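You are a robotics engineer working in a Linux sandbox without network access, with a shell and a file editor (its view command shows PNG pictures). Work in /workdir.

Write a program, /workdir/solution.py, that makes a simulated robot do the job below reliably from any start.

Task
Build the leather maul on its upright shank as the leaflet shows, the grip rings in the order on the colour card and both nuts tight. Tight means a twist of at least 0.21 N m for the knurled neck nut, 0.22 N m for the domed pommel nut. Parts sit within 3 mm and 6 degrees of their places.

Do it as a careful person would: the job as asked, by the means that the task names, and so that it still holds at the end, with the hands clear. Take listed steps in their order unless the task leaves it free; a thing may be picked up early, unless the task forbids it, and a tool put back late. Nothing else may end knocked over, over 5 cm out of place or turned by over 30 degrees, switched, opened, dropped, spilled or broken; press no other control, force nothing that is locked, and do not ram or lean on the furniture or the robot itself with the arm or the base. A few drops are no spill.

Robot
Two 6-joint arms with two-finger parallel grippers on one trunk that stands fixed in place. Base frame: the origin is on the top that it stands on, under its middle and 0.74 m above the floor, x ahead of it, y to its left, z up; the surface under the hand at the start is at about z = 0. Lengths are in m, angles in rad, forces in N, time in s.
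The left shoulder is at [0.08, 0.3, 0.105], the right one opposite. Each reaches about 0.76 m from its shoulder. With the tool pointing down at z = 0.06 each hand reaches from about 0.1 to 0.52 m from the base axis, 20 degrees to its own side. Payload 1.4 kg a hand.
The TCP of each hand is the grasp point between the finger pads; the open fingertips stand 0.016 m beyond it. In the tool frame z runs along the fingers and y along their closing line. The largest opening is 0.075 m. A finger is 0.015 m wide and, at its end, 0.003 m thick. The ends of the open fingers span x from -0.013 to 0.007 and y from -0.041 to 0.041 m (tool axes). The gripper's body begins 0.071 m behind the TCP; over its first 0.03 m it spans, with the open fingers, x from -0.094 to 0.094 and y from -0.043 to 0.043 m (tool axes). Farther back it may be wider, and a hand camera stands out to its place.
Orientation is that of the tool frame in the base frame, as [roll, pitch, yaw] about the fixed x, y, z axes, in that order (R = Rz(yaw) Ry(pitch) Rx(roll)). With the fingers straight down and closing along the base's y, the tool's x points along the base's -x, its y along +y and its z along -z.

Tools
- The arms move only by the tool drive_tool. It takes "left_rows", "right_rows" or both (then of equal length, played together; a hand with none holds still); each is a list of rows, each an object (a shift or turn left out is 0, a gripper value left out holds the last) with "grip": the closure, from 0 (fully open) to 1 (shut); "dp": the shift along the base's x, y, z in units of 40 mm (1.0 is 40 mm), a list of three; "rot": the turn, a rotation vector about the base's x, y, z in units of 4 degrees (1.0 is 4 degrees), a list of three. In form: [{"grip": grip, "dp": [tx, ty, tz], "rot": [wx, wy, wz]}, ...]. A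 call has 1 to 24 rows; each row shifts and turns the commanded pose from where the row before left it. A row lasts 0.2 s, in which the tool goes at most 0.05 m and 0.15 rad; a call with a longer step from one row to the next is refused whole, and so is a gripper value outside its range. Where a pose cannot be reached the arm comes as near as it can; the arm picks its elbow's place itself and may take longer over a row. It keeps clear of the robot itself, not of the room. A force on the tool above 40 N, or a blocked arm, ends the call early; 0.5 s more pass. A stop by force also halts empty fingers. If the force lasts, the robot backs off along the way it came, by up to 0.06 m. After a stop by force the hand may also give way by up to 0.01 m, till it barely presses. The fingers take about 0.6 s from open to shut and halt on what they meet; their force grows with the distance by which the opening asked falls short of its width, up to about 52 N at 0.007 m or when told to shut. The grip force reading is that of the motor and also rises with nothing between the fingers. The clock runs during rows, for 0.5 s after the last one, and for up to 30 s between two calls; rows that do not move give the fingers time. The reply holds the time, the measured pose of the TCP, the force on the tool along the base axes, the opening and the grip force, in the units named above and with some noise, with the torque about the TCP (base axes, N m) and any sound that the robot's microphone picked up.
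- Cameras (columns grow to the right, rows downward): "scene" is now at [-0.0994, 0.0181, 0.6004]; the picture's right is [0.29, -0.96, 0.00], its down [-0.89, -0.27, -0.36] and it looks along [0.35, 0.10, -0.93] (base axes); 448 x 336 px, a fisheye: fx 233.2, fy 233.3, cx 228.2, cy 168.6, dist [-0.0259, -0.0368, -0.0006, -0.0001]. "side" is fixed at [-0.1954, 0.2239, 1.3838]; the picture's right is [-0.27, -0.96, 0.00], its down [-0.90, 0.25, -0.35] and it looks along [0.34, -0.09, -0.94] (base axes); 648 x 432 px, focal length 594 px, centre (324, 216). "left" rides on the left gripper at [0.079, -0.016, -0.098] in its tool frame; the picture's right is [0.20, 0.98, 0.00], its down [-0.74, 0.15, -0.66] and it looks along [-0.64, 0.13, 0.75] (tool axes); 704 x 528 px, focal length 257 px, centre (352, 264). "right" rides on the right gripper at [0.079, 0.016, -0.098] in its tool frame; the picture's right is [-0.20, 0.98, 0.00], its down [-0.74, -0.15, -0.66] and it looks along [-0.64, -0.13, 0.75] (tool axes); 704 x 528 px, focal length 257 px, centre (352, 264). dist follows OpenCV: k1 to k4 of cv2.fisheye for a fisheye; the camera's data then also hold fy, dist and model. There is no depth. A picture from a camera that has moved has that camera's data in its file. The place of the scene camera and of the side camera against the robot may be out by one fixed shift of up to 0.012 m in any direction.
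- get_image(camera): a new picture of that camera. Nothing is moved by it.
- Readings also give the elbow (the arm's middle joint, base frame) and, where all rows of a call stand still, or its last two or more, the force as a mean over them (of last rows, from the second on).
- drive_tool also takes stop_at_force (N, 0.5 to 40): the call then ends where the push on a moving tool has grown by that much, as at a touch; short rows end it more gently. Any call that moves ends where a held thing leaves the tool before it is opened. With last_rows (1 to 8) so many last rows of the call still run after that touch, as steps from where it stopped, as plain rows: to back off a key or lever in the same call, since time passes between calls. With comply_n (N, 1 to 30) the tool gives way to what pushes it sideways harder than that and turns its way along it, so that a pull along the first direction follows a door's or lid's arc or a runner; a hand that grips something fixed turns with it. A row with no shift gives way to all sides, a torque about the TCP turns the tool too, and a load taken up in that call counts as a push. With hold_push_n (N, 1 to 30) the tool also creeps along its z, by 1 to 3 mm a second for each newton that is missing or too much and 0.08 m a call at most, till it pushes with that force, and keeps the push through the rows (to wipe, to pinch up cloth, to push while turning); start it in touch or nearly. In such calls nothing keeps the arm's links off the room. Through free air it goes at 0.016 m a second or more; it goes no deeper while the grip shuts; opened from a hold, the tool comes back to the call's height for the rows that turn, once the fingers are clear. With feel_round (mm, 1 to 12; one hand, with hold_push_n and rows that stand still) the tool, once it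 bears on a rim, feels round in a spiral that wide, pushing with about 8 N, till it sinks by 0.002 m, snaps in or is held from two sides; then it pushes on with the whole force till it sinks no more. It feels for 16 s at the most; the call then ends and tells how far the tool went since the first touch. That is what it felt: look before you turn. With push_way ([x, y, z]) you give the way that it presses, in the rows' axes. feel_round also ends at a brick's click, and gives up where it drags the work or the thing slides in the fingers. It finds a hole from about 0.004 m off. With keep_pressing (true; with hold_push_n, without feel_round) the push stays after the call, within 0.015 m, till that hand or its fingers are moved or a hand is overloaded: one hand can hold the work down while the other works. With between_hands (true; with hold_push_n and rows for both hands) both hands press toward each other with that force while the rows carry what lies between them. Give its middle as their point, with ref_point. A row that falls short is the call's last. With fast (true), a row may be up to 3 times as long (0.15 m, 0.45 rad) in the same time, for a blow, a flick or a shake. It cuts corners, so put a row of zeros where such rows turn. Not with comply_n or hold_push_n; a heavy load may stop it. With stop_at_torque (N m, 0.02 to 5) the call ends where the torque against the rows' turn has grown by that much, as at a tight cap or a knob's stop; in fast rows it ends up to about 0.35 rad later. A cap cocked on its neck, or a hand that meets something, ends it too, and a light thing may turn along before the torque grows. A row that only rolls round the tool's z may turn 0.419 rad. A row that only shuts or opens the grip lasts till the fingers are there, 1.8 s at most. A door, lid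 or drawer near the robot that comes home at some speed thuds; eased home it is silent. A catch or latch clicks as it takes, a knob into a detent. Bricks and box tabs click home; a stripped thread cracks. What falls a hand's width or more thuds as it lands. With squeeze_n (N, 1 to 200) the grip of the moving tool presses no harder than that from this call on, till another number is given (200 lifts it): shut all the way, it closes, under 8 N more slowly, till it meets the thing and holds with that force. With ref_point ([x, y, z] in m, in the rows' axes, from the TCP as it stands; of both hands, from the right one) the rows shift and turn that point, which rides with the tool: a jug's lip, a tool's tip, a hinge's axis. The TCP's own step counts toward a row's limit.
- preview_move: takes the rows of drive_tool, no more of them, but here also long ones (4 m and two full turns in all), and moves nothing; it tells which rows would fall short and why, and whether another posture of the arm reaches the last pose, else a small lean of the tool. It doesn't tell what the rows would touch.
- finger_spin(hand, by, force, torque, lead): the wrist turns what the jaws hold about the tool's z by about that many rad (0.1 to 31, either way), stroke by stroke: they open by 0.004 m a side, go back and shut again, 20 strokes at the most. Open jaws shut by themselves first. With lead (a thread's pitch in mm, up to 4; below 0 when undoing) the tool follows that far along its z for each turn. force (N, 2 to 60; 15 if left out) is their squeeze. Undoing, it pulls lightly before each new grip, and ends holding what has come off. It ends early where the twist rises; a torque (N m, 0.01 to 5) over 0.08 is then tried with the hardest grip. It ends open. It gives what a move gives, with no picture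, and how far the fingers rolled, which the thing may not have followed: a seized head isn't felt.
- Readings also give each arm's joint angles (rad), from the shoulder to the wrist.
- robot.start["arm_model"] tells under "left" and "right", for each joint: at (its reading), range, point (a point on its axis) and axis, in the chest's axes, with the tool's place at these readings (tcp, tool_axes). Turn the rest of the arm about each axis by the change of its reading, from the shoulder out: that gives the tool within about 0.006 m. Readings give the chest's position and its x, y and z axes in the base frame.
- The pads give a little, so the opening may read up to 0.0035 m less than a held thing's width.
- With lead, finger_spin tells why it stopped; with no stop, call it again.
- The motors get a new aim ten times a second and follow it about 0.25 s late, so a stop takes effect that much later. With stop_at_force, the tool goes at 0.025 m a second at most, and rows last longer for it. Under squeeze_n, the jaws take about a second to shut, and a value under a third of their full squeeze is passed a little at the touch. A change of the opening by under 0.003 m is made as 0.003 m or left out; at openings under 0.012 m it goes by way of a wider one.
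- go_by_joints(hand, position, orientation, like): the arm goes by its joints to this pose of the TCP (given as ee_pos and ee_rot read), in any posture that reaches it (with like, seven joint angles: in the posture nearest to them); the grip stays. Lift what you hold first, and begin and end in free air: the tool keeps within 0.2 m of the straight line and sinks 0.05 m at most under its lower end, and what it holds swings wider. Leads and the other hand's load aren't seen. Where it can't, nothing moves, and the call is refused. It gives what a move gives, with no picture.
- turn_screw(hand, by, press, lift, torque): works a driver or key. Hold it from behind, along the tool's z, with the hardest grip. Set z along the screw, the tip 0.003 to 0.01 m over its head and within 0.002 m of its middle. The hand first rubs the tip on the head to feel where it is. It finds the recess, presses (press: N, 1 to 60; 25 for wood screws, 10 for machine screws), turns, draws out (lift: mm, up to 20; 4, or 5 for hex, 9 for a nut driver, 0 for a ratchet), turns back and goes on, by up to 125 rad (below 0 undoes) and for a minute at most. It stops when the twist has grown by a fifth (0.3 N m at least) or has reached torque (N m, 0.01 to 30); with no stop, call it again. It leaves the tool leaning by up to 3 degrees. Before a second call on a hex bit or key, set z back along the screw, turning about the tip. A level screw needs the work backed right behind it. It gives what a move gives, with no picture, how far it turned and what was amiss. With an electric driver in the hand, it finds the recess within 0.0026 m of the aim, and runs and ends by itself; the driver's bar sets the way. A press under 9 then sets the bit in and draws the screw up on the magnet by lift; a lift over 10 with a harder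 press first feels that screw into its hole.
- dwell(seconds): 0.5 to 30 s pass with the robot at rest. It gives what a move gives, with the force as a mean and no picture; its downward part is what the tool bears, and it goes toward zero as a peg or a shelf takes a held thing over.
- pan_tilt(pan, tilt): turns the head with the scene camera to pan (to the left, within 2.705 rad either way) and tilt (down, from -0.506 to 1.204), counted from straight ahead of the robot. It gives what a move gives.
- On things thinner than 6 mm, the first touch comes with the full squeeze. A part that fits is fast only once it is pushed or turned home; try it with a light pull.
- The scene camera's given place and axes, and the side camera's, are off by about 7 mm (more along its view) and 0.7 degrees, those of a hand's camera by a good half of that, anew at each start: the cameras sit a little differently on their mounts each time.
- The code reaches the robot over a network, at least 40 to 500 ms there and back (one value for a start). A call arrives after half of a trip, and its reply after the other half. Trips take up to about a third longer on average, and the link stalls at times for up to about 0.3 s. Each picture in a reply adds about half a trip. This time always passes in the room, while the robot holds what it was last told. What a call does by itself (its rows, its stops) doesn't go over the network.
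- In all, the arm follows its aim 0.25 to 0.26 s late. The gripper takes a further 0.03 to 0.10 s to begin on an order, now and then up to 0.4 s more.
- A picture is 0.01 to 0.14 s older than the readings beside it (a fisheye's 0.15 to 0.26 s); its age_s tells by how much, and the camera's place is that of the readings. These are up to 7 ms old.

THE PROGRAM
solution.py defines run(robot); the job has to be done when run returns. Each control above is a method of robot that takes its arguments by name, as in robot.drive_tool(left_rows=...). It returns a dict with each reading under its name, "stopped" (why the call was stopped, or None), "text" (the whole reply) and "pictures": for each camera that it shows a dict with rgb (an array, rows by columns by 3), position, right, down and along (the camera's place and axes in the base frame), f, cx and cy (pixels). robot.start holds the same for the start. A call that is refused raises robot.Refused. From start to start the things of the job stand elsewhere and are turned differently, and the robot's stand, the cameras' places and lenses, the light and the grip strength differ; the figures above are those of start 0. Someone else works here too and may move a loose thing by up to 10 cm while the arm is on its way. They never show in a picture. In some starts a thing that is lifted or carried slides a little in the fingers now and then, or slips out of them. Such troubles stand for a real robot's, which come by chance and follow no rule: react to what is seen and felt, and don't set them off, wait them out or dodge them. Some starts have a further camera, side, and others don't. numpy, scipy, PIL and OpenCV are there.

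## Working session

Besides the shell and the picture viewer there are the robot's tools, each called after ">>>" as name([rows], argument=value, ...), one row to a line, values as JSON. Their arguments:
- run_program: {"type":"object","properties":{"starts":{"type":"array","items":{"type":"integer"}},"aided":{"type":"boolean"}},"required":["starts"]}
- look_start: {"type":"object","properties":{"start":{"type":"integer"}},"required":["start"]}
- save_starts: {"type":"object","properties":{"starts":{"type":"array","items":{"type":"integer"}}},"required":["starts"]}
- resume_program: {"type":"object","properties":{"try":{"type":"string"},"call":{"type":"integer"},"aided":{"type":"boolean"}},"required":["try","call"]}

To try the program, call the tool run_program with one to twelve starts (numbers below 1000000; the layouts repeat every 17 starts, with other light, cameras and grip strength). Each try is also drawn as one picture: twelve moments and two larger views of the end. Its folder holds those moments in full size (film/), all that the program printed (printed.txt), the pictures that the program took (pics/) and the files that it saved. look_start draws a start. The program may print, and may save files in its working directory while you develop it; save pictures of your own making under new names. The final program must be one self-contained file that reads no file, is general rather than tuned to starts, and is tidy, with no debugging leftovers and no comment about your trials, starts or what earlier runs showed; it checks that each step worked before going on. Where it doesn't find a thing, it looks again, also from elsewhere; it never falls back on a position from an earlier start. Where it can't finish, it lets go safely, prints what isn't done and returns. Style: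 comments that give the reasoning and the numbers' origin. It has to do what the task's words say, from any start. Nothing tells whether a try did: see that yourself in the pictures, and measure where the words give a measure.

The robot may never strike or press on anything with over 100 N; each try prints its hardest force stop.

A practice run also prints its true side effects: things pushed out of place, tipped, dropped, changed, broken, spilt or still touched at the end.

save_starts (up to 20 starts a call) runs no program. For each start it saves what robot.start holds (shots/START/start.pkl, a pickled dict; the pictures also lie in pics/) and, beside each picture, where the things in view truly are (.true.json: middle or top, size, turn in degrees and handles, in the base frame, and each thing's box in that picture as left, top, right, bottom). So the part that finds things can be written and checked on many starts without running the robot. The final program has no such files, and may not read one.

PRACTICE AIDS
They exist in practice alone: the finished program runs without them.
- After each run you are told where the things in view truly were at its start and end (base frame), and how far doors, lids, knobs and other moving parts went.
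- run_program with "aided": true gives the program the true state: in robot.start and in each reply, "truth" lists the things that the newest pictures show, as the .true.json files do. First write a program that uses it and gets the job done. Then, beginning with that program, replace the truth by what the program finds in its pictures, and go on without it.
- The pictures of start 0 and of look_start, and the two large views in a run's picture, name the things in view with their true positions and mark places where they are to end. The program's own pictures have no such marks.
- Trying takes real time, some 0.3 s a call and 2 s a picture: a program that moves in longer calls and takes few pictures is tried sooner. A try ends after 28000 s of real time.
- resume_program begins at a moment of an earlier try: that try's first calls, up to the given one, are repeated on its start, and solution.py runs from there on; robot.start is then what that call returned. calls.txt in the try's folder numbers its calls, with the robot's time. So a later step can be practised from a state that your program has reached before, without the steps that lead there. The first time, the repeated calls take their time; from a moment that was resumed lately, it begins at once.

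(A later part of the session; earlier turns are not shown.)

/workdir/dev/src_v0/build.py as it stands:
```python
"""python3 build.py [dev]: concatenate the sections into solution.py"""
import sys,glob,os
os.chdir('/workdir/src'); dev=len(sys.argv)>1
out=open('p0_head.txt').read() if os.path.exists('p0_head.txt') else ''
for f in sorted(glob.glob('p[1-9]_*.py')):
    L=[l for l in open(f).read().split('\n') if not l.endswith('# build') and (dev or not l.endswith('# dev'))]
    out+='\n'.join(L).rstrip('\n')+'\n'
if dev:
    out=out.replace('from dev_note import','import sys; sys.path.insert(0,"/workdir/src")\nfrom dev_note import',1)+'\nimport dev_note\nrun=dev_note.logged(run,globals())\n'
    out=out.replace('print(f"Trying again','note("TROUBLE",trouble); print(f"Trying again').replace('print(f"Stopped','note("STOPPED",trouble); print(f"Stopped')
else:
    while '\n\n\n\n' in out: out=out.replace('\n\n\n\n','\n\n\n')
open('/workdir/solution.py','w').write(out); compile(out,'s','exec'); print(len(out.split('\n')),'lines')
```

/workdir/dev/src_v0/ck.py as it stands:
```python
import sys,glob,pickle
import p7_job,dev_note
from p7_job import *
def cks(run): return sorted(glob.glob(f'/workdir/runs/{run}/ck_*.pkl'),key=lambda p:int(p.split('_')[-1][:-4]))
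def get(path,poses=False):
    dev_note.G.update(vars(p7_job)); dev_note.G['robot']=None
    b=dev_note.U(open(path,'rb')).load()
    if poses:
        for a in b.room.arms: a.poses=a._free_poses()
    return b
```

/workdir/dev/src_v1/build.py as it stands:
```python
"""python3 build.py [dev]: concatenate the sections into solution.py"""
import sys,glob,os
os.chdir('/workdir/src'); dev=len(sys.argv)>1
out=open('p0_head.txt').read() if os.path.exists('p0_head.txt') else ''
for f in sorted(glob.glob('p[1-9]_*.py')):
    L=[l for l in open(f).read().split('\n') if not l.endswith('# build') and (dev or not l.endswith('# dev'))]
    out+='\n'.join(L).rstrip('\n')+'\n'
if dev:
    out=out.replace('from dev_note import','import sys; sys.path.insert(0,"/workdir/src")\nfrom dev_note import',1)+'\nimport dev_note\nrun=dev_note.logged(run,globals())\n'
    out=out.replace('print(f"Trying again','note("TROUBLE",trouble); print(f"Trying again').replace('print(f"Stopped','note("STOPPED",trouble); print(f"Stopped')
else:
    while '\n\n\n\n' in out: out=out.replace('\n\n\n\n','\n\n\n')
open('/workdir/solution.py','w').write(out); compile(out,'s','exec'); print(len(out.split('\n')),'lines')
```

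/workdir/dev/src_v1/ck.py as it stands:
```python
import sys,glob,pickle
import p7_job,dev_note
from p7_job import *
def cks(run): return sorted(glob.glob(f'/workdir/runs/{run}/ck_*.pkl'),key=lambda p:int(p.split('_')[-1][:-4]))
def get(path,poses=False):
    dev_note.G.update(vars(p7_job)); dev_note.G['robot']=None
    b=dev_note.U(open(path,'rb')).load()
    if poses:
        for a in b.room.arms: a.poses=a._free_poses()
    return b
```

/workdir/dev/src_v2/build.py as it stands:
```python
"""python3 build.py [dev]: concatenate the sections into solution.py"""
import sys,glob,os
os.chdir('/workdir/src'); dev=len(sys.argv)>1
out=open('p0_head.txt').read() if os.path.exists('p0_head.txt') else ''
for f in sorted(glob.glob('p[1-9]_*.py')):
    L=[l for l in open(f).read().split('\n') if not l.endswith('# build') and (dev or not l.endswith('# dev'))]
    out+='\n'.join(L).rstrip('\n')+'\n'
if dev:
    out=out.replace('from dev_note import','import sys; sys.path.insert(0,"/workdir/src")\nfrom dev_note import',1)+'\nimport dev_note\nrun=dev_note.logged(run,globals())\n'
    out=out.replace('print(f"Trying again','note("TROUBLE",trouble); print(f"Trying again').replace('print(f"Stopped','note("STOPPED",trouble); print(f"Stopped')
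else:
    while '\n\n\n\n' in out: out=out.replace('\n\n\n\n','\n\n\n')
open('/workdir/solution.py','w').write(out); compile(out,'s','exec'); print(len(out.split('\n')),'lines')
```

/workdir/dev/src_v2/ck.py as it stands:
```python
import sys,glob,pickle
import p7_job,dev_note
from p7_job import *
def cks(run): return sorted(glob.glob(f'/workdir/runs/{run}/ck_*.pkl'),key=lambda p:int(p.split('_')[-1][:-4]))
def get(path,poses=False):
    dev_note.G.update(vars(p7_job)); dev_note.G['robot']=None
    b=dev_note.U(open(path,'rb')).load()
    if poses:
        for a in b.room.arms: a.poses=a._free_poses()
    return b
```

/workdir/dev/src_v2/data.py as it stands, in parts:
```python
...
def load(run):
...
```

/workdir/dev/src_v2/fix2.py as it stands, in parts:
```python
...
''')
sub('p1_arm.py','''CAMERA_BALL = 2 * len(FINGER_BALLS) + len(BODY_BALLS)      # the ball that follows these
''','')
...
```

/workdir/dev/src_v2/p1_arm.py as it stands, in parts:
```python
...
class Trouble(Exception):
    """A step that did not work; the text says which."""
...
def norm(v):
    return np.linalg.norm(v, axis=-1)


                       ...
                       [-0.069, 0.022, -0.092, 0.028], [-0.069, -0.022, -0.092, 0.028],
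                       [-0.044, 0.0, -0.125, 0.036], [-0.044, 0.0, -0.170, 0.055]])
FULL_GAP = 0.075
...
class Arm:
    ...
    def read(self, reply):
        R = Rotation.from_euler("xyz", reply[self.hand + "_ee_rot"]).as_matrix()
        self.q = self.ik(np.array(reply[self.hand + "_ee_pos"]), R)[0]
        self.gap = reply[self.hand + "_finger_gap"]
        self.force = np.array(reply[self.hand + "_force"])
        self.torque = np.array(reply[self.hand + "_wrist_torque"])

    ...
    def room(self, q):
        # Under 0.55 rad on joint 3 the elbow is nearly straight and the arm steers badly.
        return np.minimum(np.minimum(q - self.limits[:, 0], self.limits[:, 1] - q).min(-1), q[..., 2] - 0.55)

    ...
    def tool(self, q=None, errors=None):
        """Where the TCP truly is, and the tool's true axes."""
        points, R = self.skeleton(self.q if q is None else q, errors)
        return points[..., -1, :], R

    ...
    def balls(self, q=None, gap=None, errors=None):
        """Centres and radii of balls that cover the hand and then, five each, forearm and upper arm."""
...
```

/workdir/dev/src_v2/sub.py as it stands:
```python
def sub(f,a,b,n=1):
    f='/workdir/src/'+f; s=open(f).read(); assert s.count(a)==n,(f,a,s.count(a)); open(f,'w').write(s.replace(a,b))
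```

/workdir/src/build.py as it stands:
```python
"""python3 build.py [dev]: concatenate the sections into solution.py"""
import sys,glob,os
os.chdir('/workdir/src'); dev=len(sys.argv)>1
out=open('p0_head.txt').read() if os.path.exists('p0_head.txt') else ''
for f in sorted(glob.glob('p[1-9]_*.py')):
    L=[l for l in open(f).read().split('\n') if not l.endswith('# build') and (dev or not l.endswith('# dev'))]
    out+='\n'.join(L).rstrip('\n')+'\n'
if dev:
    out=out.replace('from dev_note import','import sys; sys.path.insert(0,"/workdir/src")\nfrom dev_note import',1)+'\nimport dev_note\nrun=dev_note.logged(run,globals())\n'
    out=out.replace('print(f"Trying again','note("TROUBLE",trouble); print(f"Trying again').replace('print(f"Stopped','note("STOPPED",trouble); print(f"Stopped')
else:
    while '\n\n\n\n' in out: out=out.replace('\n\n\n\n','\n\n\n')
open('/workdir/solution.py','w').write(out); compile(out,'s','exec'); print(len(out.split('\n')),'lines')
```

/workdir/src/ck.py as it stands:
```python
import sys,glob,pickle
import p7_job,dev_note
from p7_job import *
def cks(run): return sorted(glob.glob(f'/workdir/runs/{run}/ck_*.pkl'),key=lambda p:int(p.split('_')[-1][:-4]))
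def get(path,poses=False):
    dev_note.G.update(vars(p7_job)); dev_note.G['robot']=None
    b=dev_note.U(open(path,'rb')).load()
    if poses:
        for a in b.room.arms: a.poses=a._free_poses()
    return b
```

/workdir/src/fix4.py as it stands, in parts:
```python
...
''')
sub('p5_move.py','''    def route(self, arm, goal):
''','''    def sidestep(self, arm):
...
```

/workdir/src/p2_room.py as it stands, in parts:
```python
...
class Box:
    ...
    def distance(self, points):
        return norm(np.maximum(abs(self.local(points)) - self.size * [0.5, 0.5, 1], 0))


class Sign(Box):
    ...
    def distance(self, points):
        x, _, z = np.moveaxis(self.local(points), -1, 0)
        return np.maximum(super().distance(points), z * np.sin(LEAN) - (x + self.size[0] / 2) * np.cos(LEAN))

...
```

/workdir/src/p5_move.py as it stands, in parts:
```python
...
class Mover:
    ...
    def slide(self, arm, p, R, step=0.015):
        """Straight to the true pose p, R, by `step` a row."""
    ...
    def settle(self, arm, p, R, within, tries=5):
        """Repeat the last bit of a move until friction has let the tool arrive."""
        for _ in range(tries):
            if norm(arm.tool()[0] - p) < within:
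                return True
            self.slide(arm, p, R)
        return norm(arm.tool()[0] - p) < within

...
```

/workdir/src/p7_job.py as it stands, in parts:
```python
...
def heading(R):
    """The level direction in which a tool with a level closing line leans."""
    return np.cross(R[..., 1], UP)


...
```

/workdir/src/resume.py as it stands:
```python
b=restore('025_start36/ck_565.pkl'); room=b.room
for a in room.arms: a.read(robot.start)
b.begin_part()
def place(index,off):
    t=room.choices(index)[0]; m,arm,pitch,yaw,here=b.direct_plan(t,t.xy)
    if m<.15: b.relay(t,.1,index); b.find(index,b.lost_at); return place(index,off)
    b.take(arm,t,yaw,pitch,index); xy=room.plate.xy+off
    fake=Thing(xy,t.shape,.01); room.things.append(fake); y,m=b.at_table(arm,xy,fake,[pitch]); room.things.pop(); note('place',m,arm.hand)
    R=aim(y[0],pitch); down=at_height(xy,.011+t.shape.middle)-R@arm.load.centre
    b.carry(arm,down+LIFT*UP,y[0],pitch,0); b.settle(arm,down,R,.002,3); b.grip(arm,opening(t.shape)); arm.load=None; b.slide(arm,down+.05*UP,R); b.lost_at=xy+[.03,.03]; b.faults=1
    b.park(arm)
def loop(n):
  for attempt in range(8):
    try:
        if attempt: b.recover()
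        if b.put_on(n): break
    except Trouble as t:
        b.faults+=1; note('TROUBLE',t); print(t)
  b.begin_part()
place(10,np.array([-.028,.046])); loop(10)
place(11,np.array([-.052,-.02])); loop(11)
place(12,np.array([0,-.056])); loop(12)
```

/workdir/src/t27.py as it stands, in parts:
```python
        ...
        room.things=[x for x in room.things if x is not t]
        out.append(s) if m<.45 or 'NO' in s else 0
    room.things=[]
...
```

>>> resume_program(try="025_start36", call=565, aided=true)

```text
start 36: the program ran to its end; ended at 1457 s after 243 calls; force stops 1, the hardest at 40 N; side effects: maul ring is still touched; maul ring is still touched; picture: runs/029_start36/film.png
truly, at the start (base frame, m): maul head middle [0.239, 0.142, 0.03], turned 40.0 degrees; wide brass washer middle [0.166, 0.026, 0.004], turned -8.0 degrees; leather grip ring middle [0.232, -0.024, 0.005], turned 77.0 degrees; leather grip ring middle [0.133, 0.24, 0.005], turned 98.0 degrees; leather grip ring middle [0.191, -0.181, 0.005], turned 82.0 degrees; leather grip ring middle [0.331, 0.36, 0.005], turned 130.0 degrees; leather grip ring middle [0.249, 0.231, 0.005], turned 44.0 degrees; leather grip ring middle [0.306, -0.204, 0.005], turned -89.0 degrees; leather grip ring middle [0.34, -0.13, 0.005], turned -31.0 degrees; leather grip ring middle [0.401, -0.038, 0.005], turned 154.0 degrees; leather grip ring middle [0.472, 0.051, 0.005], turned 124.0 degrees; small brass washer middle [0.395, -0.321, 0.004], turned 101.0 degrees; knurled neck nut middle [0.137, -0.085, 0.007], turned -55.0 degrees; domed pommel nut middle [0.417, -0.109, 0.011], turned -25.0 degrees; colour card middle [0.539, 0.269, 0.068], turned -107.0 degrees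; leaflet middle [0.586, -0.221, 0.133], turned -90.0 degrees
truly, at the end (base frame, m): maul head middle [0.33, 0.011, 0.05], turned 49.0 degrees; wide brass washer middle [0.331, 0.01, 0.084], turned 60.0 degrees; leather grip ring middle [0.33, 0.01, 0.157], turned 88.0 degrees; leather grip ring middle [0.33, 0.01, 0.177], turned -113.0 degrees; leather grip ring middle [0.33, 0.01, 0.167], turned 176.0 degrees; leather grip ring middle [0.33, 0.01, 0.107], turned 81.0 degrees; leather grip ring middle [0.33, 0.01, 0.147], turned 48.0 degrees; leather grip ring middle [0.33, 0.01, 0.137], turned -50.0 degrees; leather grip ring middle [0.331, 0.01, 0.127], turned 10.0 degrees; leather grip ring middle [0.33, 0.01, 0.117], turned -146.0 degrees; leather grip ring middle [0.28, -0.016, 0.012], turned 173.0 degrees; small brass washer middle [0.395, -0.321, 0.004], turned 101.0 degrees; knurled neck nut middle [0.33, 0.01, 0.095], turned -40.0 degrees; domed pommel nut middle [0.417, -0.109, 0.011], turned -25.0 degrees; maul shank middle [0.33, 0.01, 0.11], turned -90.0 degrees; leaflet middle [0.586, -0.221, 0.133], turned -90.0 degrees
the left arm was stopped (stopped in row 4 (left hand): the held thing left the tool; the commanded pose is now the measured one)
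e 74, in run
    g['note']=note; exec(open('/workdir/src/resume.py').read(),dict(g,robot=L,restore=lambda p:restore('/workdir/runs/'+p,g,L),LAST=LAST))
                    ~~~~^^^^^^^^^^^^^^^^^^^^^^^^^^^^^^^^^^^^^^^^^^^^^^^^^^^^^^^^^^^^^^^^^^^^^^^^^^^^^^^^^^^^^^^^^^^^^^^^^^^^^^^^^^^^^^^^^^
  File "<string>", line 21, in <module>
  File "<string>", line 10, in place
  File "solution.py", line 1095, in settle
    self.slide(arm, p, R)
    ~~~~~~~~~~^^^^^^^^^^^
  File "solution.py", line 1088, in slide
    self.pass_through(arm, postures)
    ~~~~~~~~~~~~~~~~~^^^^^^^^^^^^^^^
  File "solution.py", line 1073, in pass_through
    raise Trouble(f"the {arm.hand} arm was stopped ({stopped})")
<run_path>.Trouble: the left arm was stopped (stopped in row 5 (left hand): the force on the tool passed its limit at 40 N (the readings are from after the stop); the commanded pose is now the measured one)

end [1457.0, 808] 48 257
```

```bash
cd /workdir/src; cut -c1-170 ../runs/029_start36/notes.txt | grep -v "rod \|clarity\|part \[\|assign \|scan\|align\|aimed\|TRUE\|let \|checkp" | head -70
```

```text
[0s #565] relay [0.12 0.24] [0.16 0.24]
[962s #570] take ring left 5 -30 off [0.54 0.05 2.43] map [0.21 0.4 ]
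[965s #572] gap 30.9
[965s #572] carry [2, 1, 1] 0.032
[979s #582] assigned [0. 4. 1. 0.]
[1002s #593] take ring right 114 35 off [-0.14  1.3   1.9 ] map [ 0.03 -0.02]
[1005s #595] gap 30.3
[1005s #595] place [-0.13] right
[1007s #596] carry None 0.003
[1257s #700] assigned [25.  2.  2.  0.]
[1296s #715] fallen 5 0.454 [0.29 0.06 0.01] [0. 0. 1.]
[1296s #715] relay [0.29 0.06] [0.26 0.1 ]
[1322s #727] take ring right 92 0 off [0.15 0.28 0.62] map [0. 0.]
[1325s #729] gap 30.9
[1325s #729] carry [14, 1, 1] 0.017
[1360s #747] assigned [1. 2. 2. 0.]
[1360s #747] plan 10 ring [0.26 0.1 ] 1.0 left
[1371s #755] take ring left -46 30 off [ 0.65 -1.38  0.87] map [-0.08 -0.06]
[1375s #757]    ! drive_tool stopped in row 4 (left hand): the held thing left the tool; the commanded pose is now the measured one
[1375s #757] TROUBLE the left arm was stopped (stopped in row 4 (left hand): the held thing left the tool; the commanded pose is now the measured one)
[1388s #763] assigned [0. 2. 2. 0.]
[1388s #763] plan 10 ring [0.24 0.11] 1.0 left
[1397s #769] take ring left -45 30 off [-0.17 -0.22  0.96] map [ 0.12 -0.11]
[1400s #771] gap 30.3
[1400s #771] carry [4, 8, 5] 0.038
[1419s #785] sunk 9.952 [ 0.65  0.05 -9.95] [ 0.7 -1.1  1.2]
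[1424s #789]    rise 0.0 0.774 this view 0.0 0.774
[1436s #798] take ring left -32 30 off [-0.01 -0.23  0.89] map [-0.57 -1.96]
[1439s #800] gap 30.6
[1439s #800] place [0.29] left
[1442s #801] carry False 0.007
[1457s #808]    ! drive_tool stopped in row 5 (left hand): the force on the tool passed its limit at 40 N (the readings are from after the stop); the commanded pose is no
[1457s #808] Traceback (most recent call last): |   File "/workdir/src/dev_note.py", line 74, in run |     g['note']=note; exec(open('/workdir/src/resume.py').read(),dict
```

```bash
cd /workdir/src; export OMP_NUM_THREADS=1; cat > t35.py <<'EOF'
from ck import *
np.set_printoptions(precision=3,suppress=True,linewidth=200)
b=get(cks('029_start36')[-1]); room=b.room
log=pickle.load(open('/workdir/runs/029_start36/log.pkl','rb'))
for n,kw,r in log[-6:]:
    arm=room.arms[0]; arm.read(r); arm.load=None
    c,rad=arm.balls(); d=room.distance(c)-rad
    p,R=arm.tool(); print(n,len(kw.get('left_rows',[])),p,heading(R),np.degrees(np.arccos(-R[2,2])).round(),arm.force,d[:17].round(3))
print(room.plate.xy,room.built)
EOF
python3 t35.py; ls ../runs/029_start36/film
```

```text
drive_tool 11 [0.212 0.077 0.233] [ 0.731 -0.682  0.   ] 33.0 [ 0.4 -0.4 -0.4] [0.098 0.108 0.116 0.142 0.123 0.105 0.115 0.124 0.133 0.132 0.159 0.137 0.148 0.154 0.168 0.152 0.116]
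drive_tool 15 [ 0.262 -0.011  0.08 ] [ 0.937  0.35  -0.   ] 30.0 [-0.7  0.7  2.3] [0.018 0.021 0.028 0.051 0.016 0.018 0.022 0.029 0.051 0.016 0.047 0.047 0.009 0.008 0.037 0.054 0.106]
drive_tool 2 [ 0.263 -0.012  0.078] [ 0.935  0.355 -0.   ] 31.0 [-1.   1.1  4.7] [0.017 0.02  0.027 0.051 0.017 0.018 0.021 0.028 0.051 0.017 0.048 0.048 0.009 0.009 0.038 0.055 0.107]
drive_tool 2 [ 0.265 -0.012  0.077] [ 0.934  0.358 -0.   ] 31.0 [-3.   1.2  6.4] [0.015 0.019 0.025 0.049 0.015 0.016 0.02  0.026 0.05  0.016 0.046 0.047 0.007 0.007 0.036 0.053 0.108]
drive_tool 2 [ 0.267 -0.014  0.076] [ 0.933  0.359 -0.   ] 32.0 [-1.3  1.3  9.8] [0.013 0.017 0.023 0.048 0.014 0.016 0.02  0.025 0.05  0.016 0.046 0.047 0.006 0.008 0.036 0.054 0.111]
drive_tool 5 [ 0.262 -0.019  0.022] [ 0.936  0.352 -0.   ] 30.0 [-1.8  0.7 -0.2] [ 0.004  0.016  0.023  0.04   0.005 -0.002  0.01   0.028  0.045  0.012  0.041  0.044  0.006  0.011  0.034  0.038  0.109]
[0.32  0.011] 0.182
00_0s.png
01_56s.png
02_110s.png
03_196s.png
04_299s.png
05_462s.png
06_672s.png
07_835s.png
08_1034s.png
09_1125s.png
10_1218s.png
11_1457s.png
```

View /workdir/runs/029_start36/film.png

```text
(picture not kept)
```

```bash
cd /workdir/src; export OMP_NUM_THREADS=1; cat > fix7.py <<'EOF'
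from sub import sub
sub('p1_arm.py','''                       [-0.044, 0.0, -0.125, 0.036], [-0.044, 0.0, -0.170, 0.055]])''','''                       [-0.078, 0.0, -0.084, 0.020], [-0.044, 0.0, -0.125, 0.036],
                       [-0.044, 0.0, -0.170, 0.055]])''')
sub('p5_move.py','''            self.slide(arm, p, R)
        return norm(arm.tool()[0] - p) < within
''','''            self.slide(arm, p, R)
            # Friction and the heaviest load account for 0.013; to ask again would be to push.
            if norm(arm.tool()[0] - p) > 0.02:
                raise Trouble(f"something holds the {arm.hand} hand back")
''')
sub('p5_move.py','''            if norm(arm.tool()[0] - p) < within:
                return True
''','''            if norm(arm.tool()[0] - p) < within:
                return
''')
EOF
python3 fix7.py; grep -n "settle(" p*.py | grep -v "^\S*\s*self.settle\|def settle"; sed -i 's/out.append(s) if m<.45/out.append(s) if m<.6/' t27.py
(python3 t27.py 0 1 2 3 4 5 6 7 8 > /tmp/a.txt 2>&1 & python3 t27.py 9 10 11 12 13 14 15 16 > /tmp/b.txt 2>&1; wait); cat /tmp/a.txt /tmp/b.txt | cut -c1-250
```

```text
0 [0.28 0.07] 2 rL0.3/8 sL-0.0>R0.5[p-30 [ 0.18 -0.26] y-26>-52 m0.9 [5, 1, 1]] |l55/110 |l55/110 1s
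1 [0.28 0.03] 0 |l55/110 |l55/110 1s
2 [0.34 0.  ] 2 rR0.4/10 rR-0.4>L0.2[p10 [ 0.28 -0.12] y-3>-62 m0.9 [12, 1, 1]] |l55/110 |l55/110 1s
3 [0.35 0.01] 0 |l55/110 |l55/110 1s
4 [0.33 0.21] 1 pL0.5/8 |l55/110 |l55/100 1s
5 [0.34 0.01] 1 nL0.1>R0.8[p10 [ 0.42 -0.08] y15>31 m0.9 [4, 1, 1]] |l55/110 |l55/110 1s
6 [0.33 0.  ] 0 |l55/110 |l55/110 1s
7 [0.34 0.01] 0 |l55/110 |l55/110 1s
8 [ 0.33 -0.19] 1 pR0.5/9 |r55/110 |r55/105 1s
9 [0.34 0.02] 2 rL0.5/NO rR-0.2>L0.3[p10 [0.42 0.12] y24>-48 m0.8 [4, 13, 3]] |l55/110 |l55/110 1s
10 [0.3  0.06] 0 |l55/110 |l55/110 1s
11 [0.34 0.01] 1 pL0.0>L0.4[p0 [0.42 0.14] y41>-66 m0.7 None] |l55/110 |l55/110 1s
12 [0.34 0.01] 2 rL-0.9>R0.5[p-40 [ 0.18 -0.28] y-31>-40 m0.7 [3, 1, 1]] rL0.5/11 |l55/110 |l55/110 1s
13 [ 0.33 -0.19] 3 rR0.5/8 rR0.5/10 pR0.5/10 |r55/110 |r55/105 1s
14 [0.33 0.21] 1 pL0.5/12 |l55/110 |l55/100 1s
15 [0.32 0.  ] 0 |l55/110 |l55/110 1s
16 [ 0.28 -0.14] 2 rR-0.5>R0.9[p-20 [ 0.22 -0.34] y-72>-49 m0.7 [5, 1, 1]] pR0.4/10 |r55/110 |r55/100 1s
```

```bash
cd /workdir/src; python3 build.py dev; ls ../runs/029_start36/ck_*; tail -2 ../runs/029_start36/calls.txt; python3 - <<'EOF'
s=open('resume.py').read()
s=s.replace("025_start36/ck_565","029_start36/ck_788")
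s=s[:s.index("place(10,")]+"place(11,np.array([-.01,.068])); loop(11)\nplace(12,np.array([-.022,-.046])); loop(12)\n"
s=s.replace(".011+t.shape.middle",".012+t.shape.middle")
open('resume.py','w').write(s)
EOF
```

```text
2105 lines
../runs/029_start36/ck_788.pkl
807 1455.0 s drive_tool
808 1457.0 s drive_tool
```

>>> resume_program(try="029_start36", call=788, aided=true)

```text
start 36: the program ran to its end; ended at 2658 s after 546 calls; force stops 0; side effects: none; picture: runs/030_start36/film.png
truly, at the start (base frame, m): maul head middle [0.239, 0.142, 0.03], turned 40.0 degrees; wide brass washer middle [0.166, 0.026, 0.004], turned -8.0 degrees; leather grip ring middle [0.232, -0.024, 0.005], turned 77.0 degrees; leather grip ring middle [0.133, 0.24, 0.005], turned 98.0 degrees; leather grip ring middle [0.191, -0.181, 0.005], turned 82.0 degrees; leather grip ring middle [0.331, 0.36, 0.005], turned 130.0 degrees; leather grip ring middle [0.249, 0.231, 0.005], turned 44.0 degrees; leather grip ring middle [0.306, -0.204, 0.005], turned -89.0 degrees; leather grip ring middle [0.34, -0.13, 0.005], turned -31.0 degrees; leather grip ring middle [0.401, -0.038, 0.005], turned 154.0 degrees; leather grip ring middle [0.472, 0.051, 0.005], turned 124.0 degrees; small brass washer middle [0.395, -0.321, 0.004], turned 101.0 degrees; knurled neck nut middle [0.137, -0.085, 0.007], turned -55.0 degrees; domed pommel nut middle [0.417, -0.109, 0.011], turned -25.0 degrees; colour card middle [0.539, 0.269, 0.068], turned -107.0 degrees; leaflet middle [0.586, -0.221, 0.133], turned -90.0 degrees
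truly, at the end (base frame, m): maul head middle [0.33, 0.01, 0.05], turned 48.0 degrees; wide brass washer middle [0.331, 0.01, 0.084], turned 60.0 degrees; leather grip ring middle [0.33, 0.01, 0.157], turned 82.0 degrees; leather grip ring middle [0.274, 0.098, 0.005], turned -90.0 degrees; leather grip ring middle [0.33, 0.01, 0.167], turned 177.0 degrees; leather grip ring middle [0.33, 0.01, 0.107], turned 80.0 degrees; leather grip ring middle [0.33, 0.01, 0.147], turned 43.0 degrees; leather grip ring middle [0.33, 0.01, 0.137], turned -53.0 degrees; leather grip ring middle [0.33, 0.01, 0.127], turned 6.0 degrees; leather grip ring middle [0.33, 0.01, 0.117], turned -147.0 degrees; leather grip ring middle [0.33, 0.01, 0.177], turned 120.0 degrees; small brass washer middle [0.392, -0.322, 0.004], turned 99.0 degrees; knurled neck nut middle [0.33, 0.01, 0.095], turned -40.0 degrees; domed pommel nut middle [0.417, -0.109, 0.011], turned -25.0 degrees; leaflet middle [0.586, -0.221, 0.133], turned -90.0 degrees; maul shank middle [0.33, 0.01, 0.11], turned -90.0 degrees
the ring is not on the shank
the ring is nowhere to be seen
the ring is not on the shank
the ring is nowhere to be seen
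the ring is not on the shank
the ring is nowhere to be seen
the ring is not on the shank
_note.py", line 74, in run
    g['note']=note; exec(open('/workdir/src/resume.py').read(),dict(g,robot=L,restore=lambda p:restore('/workdir/runs/'+p,g,L),LAST=LAST))
                    ~~~~^^^^^^^^^^^^^^^^^^^^^^^^^^^^^^^^^^^^^^^^^^^^^^^^^^^^^^^^^^^^^^^^^^^^^^^^^^^^^^^^^^^^^^^^^^^^^^^^^^^^^^^^^^^^^^^^^^
  File "<string>", line 21, in <module>
  File "<string>", line 7, in place
  File "solution.py", line 1640, in take
    self.slide(arm, p + (LIFT + 0.005) * UP, R)
    ~~~~~~~~~~^^^^^^^^^^^^^^^^^^^^^^^^^^^^^^^^^
  File "solution.py", line 1089, in slide
    self.pass_through(arm, postures)
    ~~~~~~~~~~~~~~~~~^^^^^^^^^^^^^^^
  File "solution.py", line 1074, in pass_through
    raise Trouble(f"the {arm.hand} arm was stopped ({stopped})")
<run_path>.Trouble: the right arm was stopped (stopped in row 4 (right hand): the held thing left the tool; the commanded pose is now the measured one)

end [2658.3, 1334] 168 536
```

```bash
cd /workdir/src; cut -c1-170 ../runs/030_start36/notes.txt | grep -v "rod \|clarity\|part \[\|assign \|scan\|align\|aimed\|let \|checkp" | head -70
```

```text
[1434s #794] take ring left -32 30 off [ 0.13 -0.36  0.93] map [-0.7  -1.91]
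[1437s #796] gap 30.6
[1437s #796] place [0.7] left
[1437s #796] carry [10, 1, 2] 0.012
[1680s #898] assigned [25.  2.  0.]
[1711s #911] fallen 5 0.362 [0.31 0.08 0.01] [0. 0. 1.]
[1711s #911] relay [0.31 0.08] [0.34 0.1 ]
[1724s #919] take ring left -63 30 off [ 0.43 -0.63  0.9 ] map [0. 0.]
[1727s #921] gap 31.2
[1727s #921] carry [3, 1, 1] 0.024
[1750s #935] assigned [2. 2. 0.]
[1750s #935] plan 11 ring [0.34 0.1 ] 0.872 left
[1759s #941] take ring left -85 30 off [ 0.52 -0.02  1.08] map [-0.16 -0.15]
[1762s #943] gap 30.6
[1762s #943] carry [7, 8, 5] 0.028
[1776s #954]    TRUE along,side,up [0. 0. 6.] tilt 1 model up 6.327
[1780s #955] sunk 9.144 [ 0.21  1.05 -9.14] [-0.5  0.8 -0.6]
[1785s #959]    rise -9.0 0.903 this view -9.0 0.903
[1788s #961]    rise -9.0 0.911 this view -9.5 0.927
[1790s #963]    rise -10.5 0.773 this view -11.0 0.871
[1792s #965]    rise -10.5 0.771 this view -8.5 0.927
[1795s #967]    rise -10.5 0.777 this view -11.0 0.854
[1795s #967] TROUBLE the ring is not on the shank
[2037s #1064] assigned [25.  2.  0.]
[2067s #1077] fallen 5 0.183 [ 0.28 -0.01  0.02] [1. 0. 0.]
[2067s #1077] TROUBLE the ring is nowhere to be seen
[2080s #1082]    rise -9.5 0.885 this view -9.5 0.885
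[2085s #1084]    rise -10.5 0.713 this view -11.0 0.816
[2087s #1086]    rise -10.5 0.774 this view -9.5 0.947
[2089s #1088]    rise -10.5 0.794 this view -11.0 0.871
[2089s #1088] TROUBLE the ring is not on the shank
[2330s #1186] assigned [25.  3.  0.]
[2353s #1198] fallen 5 0.19 [0.28 0.06 0.02] [1. 0. 0.]
[2353s #1198] TROUBLE the ring is nowhere to be seen
[2366s #1203]    rise -9.5 0.941 this view -9.5 0.941
[2371s #1205]    rise -10.5 0.735 this view -11.0 0.821
[2373s #1207]    rise -10.5 0.774 this view -9.5 0.944
[2375s #1209]    rise -10.5 0.763 this view -11.5 0.864
[2375s #1209] TROUBLE the ring is not on the shank
[2599s #1303] assigned [25.  1.  0.]
[2623s #1315] fallen 5 0.182 [0.28 0.06 0.02] [-0.97  0.26  0.  ]
[2623s #1315] TROUBLE the ring is nowhere to be seen
[2636s #1320]    rise -9.5 0.878 this view -9.5 0.878
[2640s #1322]    rise -10.5 0.788 this view -11.0 0.89
[2643s #1324]    rise -10.5 0.796 this view -9.5 0.939
[2645s #1326]    rise -10.5 0.804 this view -11.0 0.863
[2645s #1326] TROUBLE the ring is not on the shank
[2655s #1332] take small washer right -4 30 off [0.53 0.3  1.45] map [-1.45  1.99]
[2658s #1334]    ! drive_tool stopped in row 4 (right hand): the held thing left the tool; the commanded pose is now the measured one
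[2658s #1334] Traceback (most recent call last): |   File "/workdir/src/dev_note.py", line 74, in run |     g['note']=note; exec(open('/workdir/src/resume.py').read(),dic
```

```bash
cd /workdir/src; cat > p0_head.txt <<'EOF'
"""Builds the leather maul on its upright shank.

1. The head's camera finds shank, card and leaflet. Each hand then photographs the parts from
   several sides, which gives their places and, with them, how each arm truly stands.
2. The rings' order is read from the colour card; the parts are told apart by size and colour.
3. Each part is taken at a slant, lined up over the shank's tip by both hand cameras, let down
   the rod and seen to sit on its seat. The nuts are run down and tightened by swinging the hand
   round the shank.
4. After a fault the hands are cleared, the part is looked for afresh, and the step is repeated.

Lengths are in m and angles in rad, in the base frame, unless something else is said.
"""

EOF
python3 build.py dev
```

```text
2118 lines
```

>>> run_program(starts=[63,60,53,62,68,67], aided=true)

```text
start 63: the program ran to its end; ended at 1601 s after 904 calls; force stops 0; side effects: none; picture: runs/031_start63/film.png
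truly, at the start (base frame, m): maul head middle [0.377, 0.168, 0.03], turned 76.0 degrees; wide brass washer middle [0.263, 0.327, 0.004], turned -28.0 degrees; leather grip ring middle [0.138, -0.323, 0.005], turned 166.0 degrees; leather grip ring middle [0.258, 0.092, 0.005], turned -47.0 degrees; leather grip ring middle [0.15, -0.083, 0.005], turned -26.0 degrees; leather grip ring middle [0.348, -0.114, 0.005], turned -39.0 degrees; leather grip ring middle [0.465, 0.166, 0.005], turned -109.0 degrees; leather grip ring middle [0.533, 0.093, 0.005], turned -179.0 degrees; leather grip ring middle [0.14, 0.195, 0.005], turned -62.0 degrees; leather grip ring middle [0.384, -0.206, 0.005], turned 47.0 degrees; leather grip ring middle [0.425, 0.072, 0.005], turned 155.0 degrees; small brass washer middle [0.281, -0.128, 0.004], turned 41.0 degrees; knurled neck nut middle [0.208, 0.15, 0.007], turned -16.0 degrees; domed pommel nut middle [0.181, 0.069, 0.011], turned -71.0 degrees; leaflet middle [0.578, -0.242, 0.133], turned -88.0 degrees; colour card middle [0.612, 0.227, 0.068], turned -87.0 degrees
truly, at the end (base frame, m): maul head middle [0.33, 0.009, 0.05], turned 48.0 degrees; wide brass washer middle [0.329, 0.01, 0.084], turned -72.0 degrees; leather grip ring middle [0.331, 0.01, 0.157], turned -131.0 degrees; leather grip ring middle [0.33, 0.011, 0.117], turned -49.0 degrees; leather grip ring middle [0.331, 0.01, 0.127], turned 4.0 degrees; leather grip ring middle [0.33, 0.01, 0.107], turned -18.0 degrees; leather grip ring middle [0.33, 0.01, 0.147], turned -138.0 degrees; leather grip ring middle [0.331, 0.01, 0.137], turned 149.0 degrees; leather grip ring middle [0.331, 0.01, 0.167], turned -159.0 degrees; leather grip ring middle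 [0.331, 0.01, 0.177], turned 79.0 degrees; leather grip ring middle [0.33, 0.01, 0.187], turned 138.0 degrees; small brass washer middle [0.331, 0.01, 0.195], turned 55.0 degrees; knurled neck nut middle [0.33, 0.01, 0.095], turned -59.0 degrees; domed pommel nut middle [0.33, 0.01, 0.21], turned -118.0 degrees; leaflet middle [0.578, -0.242, 0.133], turned -88.0 degrees; maul shank middle [0.33, 0.01, 0.11], turned -91.0 degrees
Trying again: the fingers did not close on the ring.
Trying again: the fingers do not get down beside the ring.
Trying again: the fingers do not get down beside the ring.
Trying again: the fingers do not get down beside the ring.
Trying again: the fingers do not get down beside the ring.
Trying again: the fingers do not get down beside the ring.
Trying again: the right arm was stopped (right hand out of reach, approached as far as the arm can: row 4 (row 4: the arm would meet the robot's body; short by 0.006 m and 0.0 rad)).
Trying again: the fingers do not get down beside the ring.
Trying again: the fingers do not get down beside the ring.
Trying again: the fingers do not get down beside the ring.
end [1601.3, 904] 106 902

start 60: the program ran to its end; ended at 2448 s after 1071 calls; force stops 0; side effects: none; picture: runs/031_start60/film.png
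truly, at the start (base frame, m): maul head middle [0.387, -0.168, 0.03], turned -8.0 degrees; wide brass washer middle [0.226, 0.26, 0.004], turned -120.0 degrees; leather grip ring middle [0.448, -0.382, 0.005], turned 78.0 degrees; leather grip ring middle [0.446, 0.135, 0.005], turned 10.0 degrees; leather grip ring middle [0.407, 0.017, 0.005], turned 156.0 degrees; leather grip ring middle [0.41, -0.065, 0.005], turned -147.0 degrees; leather grip ring middle [0.368, 0.195, 0.005], turned 118.0 degrees; leather grip ring middle [0.456, -0.247, 0.005], turned 153.0 degrees; leather grip ring middle [0.135, 0.007, 0.005], turned 22.0 degrees; leather grip ring middle [0.27, -0.125, 0.005], turned 166.0 degrees; leather grip ring middle [0.235, 0.171, 0.005], turned 148.0 degrees; small brass washer middle [0.294, 0.119, 0.004], turned 20.0 degrees; knurled neck nut middle [0.368, -0.295, 0.007], turned 108.0 degrees; domed pommel nut middle [0.143, -0.079, 0.011], turned -36.0 degrees; colour card middle [0.482, 0.279, 0.068], turned -102.0 degrees; leaflet middle [0.599, -0.24, 0.133], turned -90.0 degrees
truly, at the end (base frame, m): maul head middle [0.223, -0.139, 0.028], turned -64.0 degrees; wide brass washer middle [0.33, 0.011, 0.024], turned -142.0 degrees; leather grip ring middle [0.448, -0.382, 0.005], turned 78.0 degrees; leather grip ring middle [0.446, 0.135, 0.005], turned 10.0 degrees; leather grip ring middle [0.407, 0.017, 0.005], turned 156.0 degrees; leather grip ring middle [0.41, -0.065, 0.005], turned -147.0 degrees; leather grip ring middle [0.368, 0.195, 0.005], turned 118.0 degrees; leather grip ring middle [0.456, -0.247, 0.005], turned 153.0 degrees; leather grip ring middle [0.135, 0.007, 0.005], turned 22.0 degrees; leather grip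 ring middle [0.27, -0.125, 0.005], turned 166.0 degrees; leather grip ring middle [0.235, 0.171, 0.005], turned 148.0 degrees; small brass washer middle [0.294, 0.119, 0.004], turned 20.0 degrees; knurled neck nut middle [0.368, -0.295, 0.007], turned 108.0 degrees; domed pommel nut middle [0.141, -0.079, 0.011], turned -37.0 degrees; colour card middle [0.482, 0.279, 0.068], turned -102.0 degrees; maul shank middle [0.33, 0.01, 0.11], turned -90.0 degrees
Trying again: the right arm was stopped (stopped in row 10 (right hand): the held thing left the tool; the commanded pose is now the measured one).
Trying again: the head is nowhere to be seen.
Trying again: the wide washer is not on the shank.
Trying again: the wide washer is nowhere to be seen.
Trying again: the wide washer is not on the shank.
Trying again: the wide washer is nowhere to be seen.
Trying again: the wide washer is not on the shank.
Trying again: the wide washer is nowhere to be seen.
Trying again: the wide washer is not on the shank.
Trying again: the wide washer is nowhere to be seen.
Trying again: the wide washer is not on the shank.
Trying again: the wide washer is nowhere to be seen.
Trying again: the wide washer is not on the shank.
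Trying again: the wide washer is nowhere to be seen.
Trying again: the wide washer is not on the shank.
Trying again: the wide washer is nowhere to be seen.
Stopped: the wide washer could not be put on. Not done: wide washer, neck nut, ring, ring, ring, ring, ring, ring, ring, ring, ring, small washer, pommel nut.
end [2447.8, 1071] 339 1051

start 53: the program ran to its end; ended at 982 s after 579 calls; force stops 0; side effects: none; picture: runs/031_start53/film.png
truly, at the start (base frame, m): maul head middle [0.239, 0.142, 0.03], turned 40.0 degrees; wide brass washer middle [0.166, 0.026, 0.004], turned -8.0 degrees; leather grip ring middle [0.232, -0.024, 0.005], turned 77.0 degrees; leather grip ring middle [0.133, 0.24, 0.005], turned 98.0 degrees; leather grip ring middle [0.191, -0.181, 0.005], turned 82.0 degrees; leather grip ring middle [0.331, 0.36, 0.005], turned 130.0 degrees; leather grip ring middle [0.249, 0.231, 0.005], turned 44.0 degrees; leather grip ring middle [0.306, -0.204, 0.005], turned -89.0 degrees; leather grip ring middle [0.34, -0.13, 0.005], turned -31.0 degrees; leather grip ring middle [0.401, -0.038, 0.005], turned 154.0 degrees; leather grip ring middle [0.472, 0.051, 0.005], turned 124.0 degrees; small brass washer middle [0.395, -0.321, 0.004], turned 101.0 degrees; knurled neck nut middle [0.137, -0.085, 0.007], turned -55.0 degrees; domed pommel nut middle [0.417, -0.109, 0.011], turned -25.0 degrees; colour card middle [0.539, 0.269, 0.068], turned -107.0 degrees; leaflet middle [0.586, -0.221, 0.133], turned -90.0 degrees
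truly, at the end (base frame, m): maul head middle [0.33, 0.01, 0.05], turned 41.0 degrees; wide brass washer middle [0.33, 0.01, 0.084], turned 52.0 degrees; leather grip ring middle [0.33, 0.01, 0.137], turned 68.0 degrees; leather grip ring middle [0.33, 0.01, 0.117], turned 7.0 degrees; leather grip ring middle [0.33, 0.01, 0.127], turned 109.0 degrees; leather grip ring middle [0.331, 0.01, 0.157], turned 71.0 degrees; leather grip ring middle [0.33, 0.01, 0.147], turned 23.0 degrees; leather grip ring middle [0.33, 0.01, 0.107], turned -73.0 degrees; leather grip ring middle [0.33, 0.01, 0.167], turned -21.0 degrees; leather grip ring middle [0.42, -0.037, 0.005], turned 85.0 degrees; leather grip ring middle [0.472, 0.051, 0.005], turned 124.0 degrees; small brass washer middle [0.395, -0.321, 0.004], turned 101.0 degrees; knurled neck nut middle [0.33, 0.01, 0.095], turned -42.0 degrees; domed pommel nut middle [0.417, -0.109, 0.011], turned -25.0 degrees; maul shank middle [0.33, 0.01, 0.11], turned -91.0 degrees; leaflet middle [0.586, -0.221, 0.133], turned -90.0 degrees
Trying again: the wide washer is no longer where it was.
Trying again: the left arm cannot reach there.
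Trying again: the left arm cannot reach there.
Trying again: the left arm cannot reach there.
Trying again: the left arm cannot reach there.
Trying again: the left arm cannot reach there.
Trying again: the left arm cannot reach there.
Trying again: the left arm cannot reach there.
Trying again: the left arm cannot reach there.
Trying again: the left arm cannot reach there.
Trying again: the left arm cannot reach there.
Trying again: the left arm cannot reach there.
Trying again: the left arm cannot reach there.
Trying again: the left arm cannot reach there.
Stopped: the ring could not be put on. Not done: ring, ring, small washer, pommel nut.
While clearing the hands: the left arm cannot reach there.
While clearing the hands: the left arm cannot reach there.
While clearing the hands: the left arm cannot reach there.
end [981.5, 579] 72 500

start 62: the program ran to its end; ended at 1606 s after 851 calls; force stops 0; side effects: none; picture: runs/031_start62/film.png
truly, at the start (base frame, m): maul head middle [0.24, 0.085, 0.03], turned -54.0 degrees; wide brass washer middle [0.423, 0.137, 0.004], turned -96.0 degrees; leather grip ring middle [0.206, -0.326, 0.005], turned -14.0 degrees; leather grip ring middle [0.502, 0.216, 0.005], turned -112.0 degrees; leather grip ring middle [0.273, -0.178, 0.005], turned 121.0 degrees; leather grip ring middle [0.351, 0.281, 0.005], turned -110.0 degrees; leather grip ring middle [0.344, 0.349, 0.005], turned 68.0 degrees; leather grip ring middle [0.431, -0.168, 0.005], turned 67.0 degrees; leather grip ring middle [0.357, -0.163, 0.005], turned -98.0 degrees; leather grip ring middle [0.312, -0.241, 0.005], turned 131.0 degrees; leather grip ring middle [0.398, 0.204, 0.005], turned -157.0 degrees; small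 brass washer middle [0.398, -0.081, 0.004], turned 158.0 degrees; knurled neck nut middle [0.158, -0.26, 0.007], turned -112.0 degrees; domed pommel nut middle [0.423, 0.035, 0.011], turned -88.0 degrees; leaflet middle [0.594, -0.218, 0.133], turned -91.0 degrees; colour card middle [0.626, 0.14, 0.068], turned -98.0 degrees
truly, at the end (base frame, m): maul head middle [0.329, 0.01, 0.05], turned -73.0 degrees; wide brass washer middle [0.33, 0.01, 0.084], turned -132.0 degrees; leather grip ring middle [0.33, 0.01, 0.157], turned -35.0 degrees; leather grip ring middle [0.33, 0.01, 0.117], turned -149.0 degrees; leather grip ring middle [0.33, 0.01, 0.127], turned 140.0 degrees; leather grip ring middle [0.33, 0.01, 0.137], turned -162.0 degrees; leather grip ring middle [0.33, 0.009, 0.147], turned 9.0 degrees; leather grip ring middle [0.33, 0.009, 0.107], turned 96.0 degrees; leather grip ring middle [0.33, 0.01, 0.167], turned -90.0 degrees; leather grip ring middle [0.33, 0.01, 0.177], turned 163.0 degrees; leather grip ring middle [0.33, 0.01, 0.187], turned 167.0 degrees; small brass washer middle [0.33, 0.01, 0.195], turned 122.0 degrees; knurled neck nut middle [0.33, 0.01, 0.095], turned -77.0 degrees; domed pommel nut middle [0.33, 0.01, 0.21], turned -64.0 degrees; maul shank middle [0.33, 0.01, 0.11], turned -91.0 degrees
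Trying again: the left arm was stopped (left hand out of reach, approached as far as the arm can: row 4 (row 4: the arm would meet the other arm; short by 0.005 m and 0.0 rad)).
Trying again: the left arm was stopped (left hand out of reach, approached as far as the arm can: row 4 (row 4: the arm would meet the other arm; short by 0.003 m and 0.0 rad)).
Trying again: the left arm was stopped (left hand out of reach, approached as far as the arm can: row 1 (row 1: the arm would meet the other arm; short by 0.005 m and 0.0 rad)).
Trying again: the left arm was stopped (left hand out of reach, approached as far as the arm can: row 2 (row 2: the arm would meet the other arm; short by 0.007 m and 0.0 rad)).
Trying again: the pommel nut is no longer where it was.
end [1606.1, 851] 101 907

start 68: the program ran to its end; ended at 1893 s after 1007 calls; force stops 0; side effects: none; picture: runs/031_start68/film.png
truly, at the start (base frame, m): maul head middle [0.38, 0.026, 0.03], turned 109.0 degrees; wide brass washer middle [0.238, 0.388, 0.004], turned 100.0 degrees; leather grip ring middle [0.274, -0.277, 0.005], turned 88.0 degrees; leather grip ring middle [0.303, 0.229, 0.005], turned -41.0 degrees; leather grip ring middle [0.251, -0.084, 0.005], turned 87.0 degrees; leather grip ring middle [0.48, 0.016, 0.005], turned 152.0 degrees; leather grip ring middle [0.252, 0.16, 0.005], turned 106.0 degrees; leather grip ring middle [0.024, -0.145, 0.005], turned 115.0 degrees; leather grip ring middle [0.133, 0.181, 0.005], turned 146.0 degrees; leather grip ring middle [0.248, -0.142, 0.005], turned -154.0 degrees; leather grip ring middle [0.375, 0.152, 0.005], turned -72.0 degrees; small brass washer middle [0.141, -0.277, 0.004], turned -141.0 degrees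; knurled neck nut middle [0.275, -0.212, 0.007], turned -41.0 degrees; domed pommel nut middle [0.154, 0.087, 0.011], turned 161.0 degrees; colour card middle [0.473, 0.358, 0.068], turned -107.0 degrees; leaflet middle [0.521, -0.262, 0.133], turned -91.0 degrees
truly, at the end (base frame, m): maul head middle [0.28, 0.059, 0.05], turned 100.0 degrees; wide brass washer middle [0.28, 0.06, 0.084], turned -170.0 degrees; leather grip ring middle [0.28, 0.059, 0.107], turned 162.0 degrees; leather grip ring middle [0.28, 0.061, 0.177], turned -76.0 degrees; leather grip ring middle [0.28, 0.06, 0.127], turned 94.0 degrees; leather grip ring middle [0.28, 0.06, 0.137], turned 143.0 degrees; leather grip ring middle [0.28, 0.061, 0.147], turned 115.0 degrees; leather grip ring middle [0.28, 0.06, 0.157], turned 142.0 degrees; leather grip ring middle [0.28, 0.061, 0.167], turned 157.0 degrees; leather grip ring middle [0.28, 0.061, 0.117], turned -144.0 degrees; leather grip ring middle [0.28, 0.061, 0.187], turned -99.0 degrees; small brass washer middle [0.28, 0.061, 0.195], turned -70.0 degrees; knurled neck nut middle [0.28, 0.06, 0.095], turned -53.0 degrees; domed pommel nut middle [0.28, 0.06, 0.21], turned 123.0 degrees; colour card middle [0.473, 0.358, 0.068], turned -107.0 degrees; leaflet middle [0.521, -0.262, 0.133], turned -91.0 degrees
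Trying again: the right arm finds no free way.
Trying again: the fingers do not get down beside the small washer.
Trying again: the fingers do not get down beside the small washer.
Trying again: the fingers do not get down beside the small washer.
Trying again: the fingers do not get down beside the small washer.
Trying again: the fingers do not get down beside the small washer.
Trying again: the fingers do not get down beside the small washer.
Trying again: the fingers do not get down beside the small washer.
Trying again: the fingers do not get down beside the small washer.
Trying again: the fingers do not get down beside the small washer.
Trying again: the fingers do not get down beside the small washer.
Trying again: the fingers do not get down beside the small washer.
Trying again: the fingers do not get down beside the small washer.
end [1892.7, 1007] 114 1008

start 67: the program ran to its end; ended at 1400 s after 855 calls; force stops 0; side effects: none; picture: runs/031_start67/film.png
truly, at the start (base frame, m): maul head middle [0.142, 0.083, 0.03], turned 40.0 degrees; wide brass washer middle [0.389, 0.019, 0.004], turned -51.0 degrees; leather grip ring middle [0.409, -0.365, 0.005], turned 28.0 degrees; leather grip ring middle [0.313, 0.195, 0.005], turned -167.0 degrees; leather grip ring middle [0.293, -0.433, 0.005], turned 78.0 degrees; leather grip ring middle [0.234, 0.093, 0.005], turned -127.0 degrees; leather grip ring middle [0.304, -0.004, 0.005], turned -169.0 degrees; leather grip ring middle [0.154, -0.37, 0.005], turned 29.0 degrees; leather grip ring middle [0.407, 0.117, 0.005], turned -51.0 degrees; leather grip ring middle [0.248, -0.047, 0.005], turned -175.0 degrees; leather grip ring middle [0.441, -0.075, 0.005],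 turned -21.0 degrees; small brass washer middle [0.15, -0.222, 0.004], turned 87.0 degrees; knurled neck nut middle [0.25, -0.332, 0.007], turned -109.0 degrees; domed pommel nut middle [0.27, -0.505, 0.011], turned 19.0 degrees; leaflet middle [0.549, -0.39, 0.133], turned -90.0 degrees; maul shank middle [0.28, -0.14, 0.11], turned -90.0 degrees
truly, at the end (base frame, m): maul head middle [0.28, -0.14, 0.05], turned -28.0 degrees; wide brass washer middle [0.281, -0.14, 0.084], turned 124.0 degrees; leather grip ring middle [0.28, -0.14, 0.137], turned 73.0 degrees; leather grip ring middle [0.28, -0.14, 0.117], turned 151.0 degrees; leather grip ring middle [0.28, -0.14, 0.167], turned 140.0 degrees; leather grip ring middle [0.28, -0.14, 0.107], turned -135.0 degrees; leather grip ring middle [0.28, -0.14, 0.147], turned 177.0 degrees; leather grip ring middle [0.28, -0.14, 0.157], turned -164.0 degrees; leather grip ring middle [0.28, -0.14, 0.127], turned -87.0 degrees; leather grip ring middle [0.28, -0.14, 0.177], turned -172.0 degrees; leather grip ring middle [0.28, -0.14, 0.187], turned -41.0 degrees; small brass washer middle [0.28, -0.14, 0.195], turned 137.0 degrees; knurled neck nut middle [0.28, -0.14, 0.095], turned -21.0 degrees; domed pommel nut middle [0.28, -0.14, 0.21], turned 68.0 degrees; maul shank middle [0.28, -0.14, 0.11], turned -91.0 degrees; leaflet middle [0.549, -0.39, 0.133], turned -90.0 degrees
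Trying again: the right arm was stopped (stopped in row 10 (right hand): the held thing left the tool; the commanded pose is now the measured one).
Trying again: the left arm finds no free way.
end [1400.4, 855] 100 872
```

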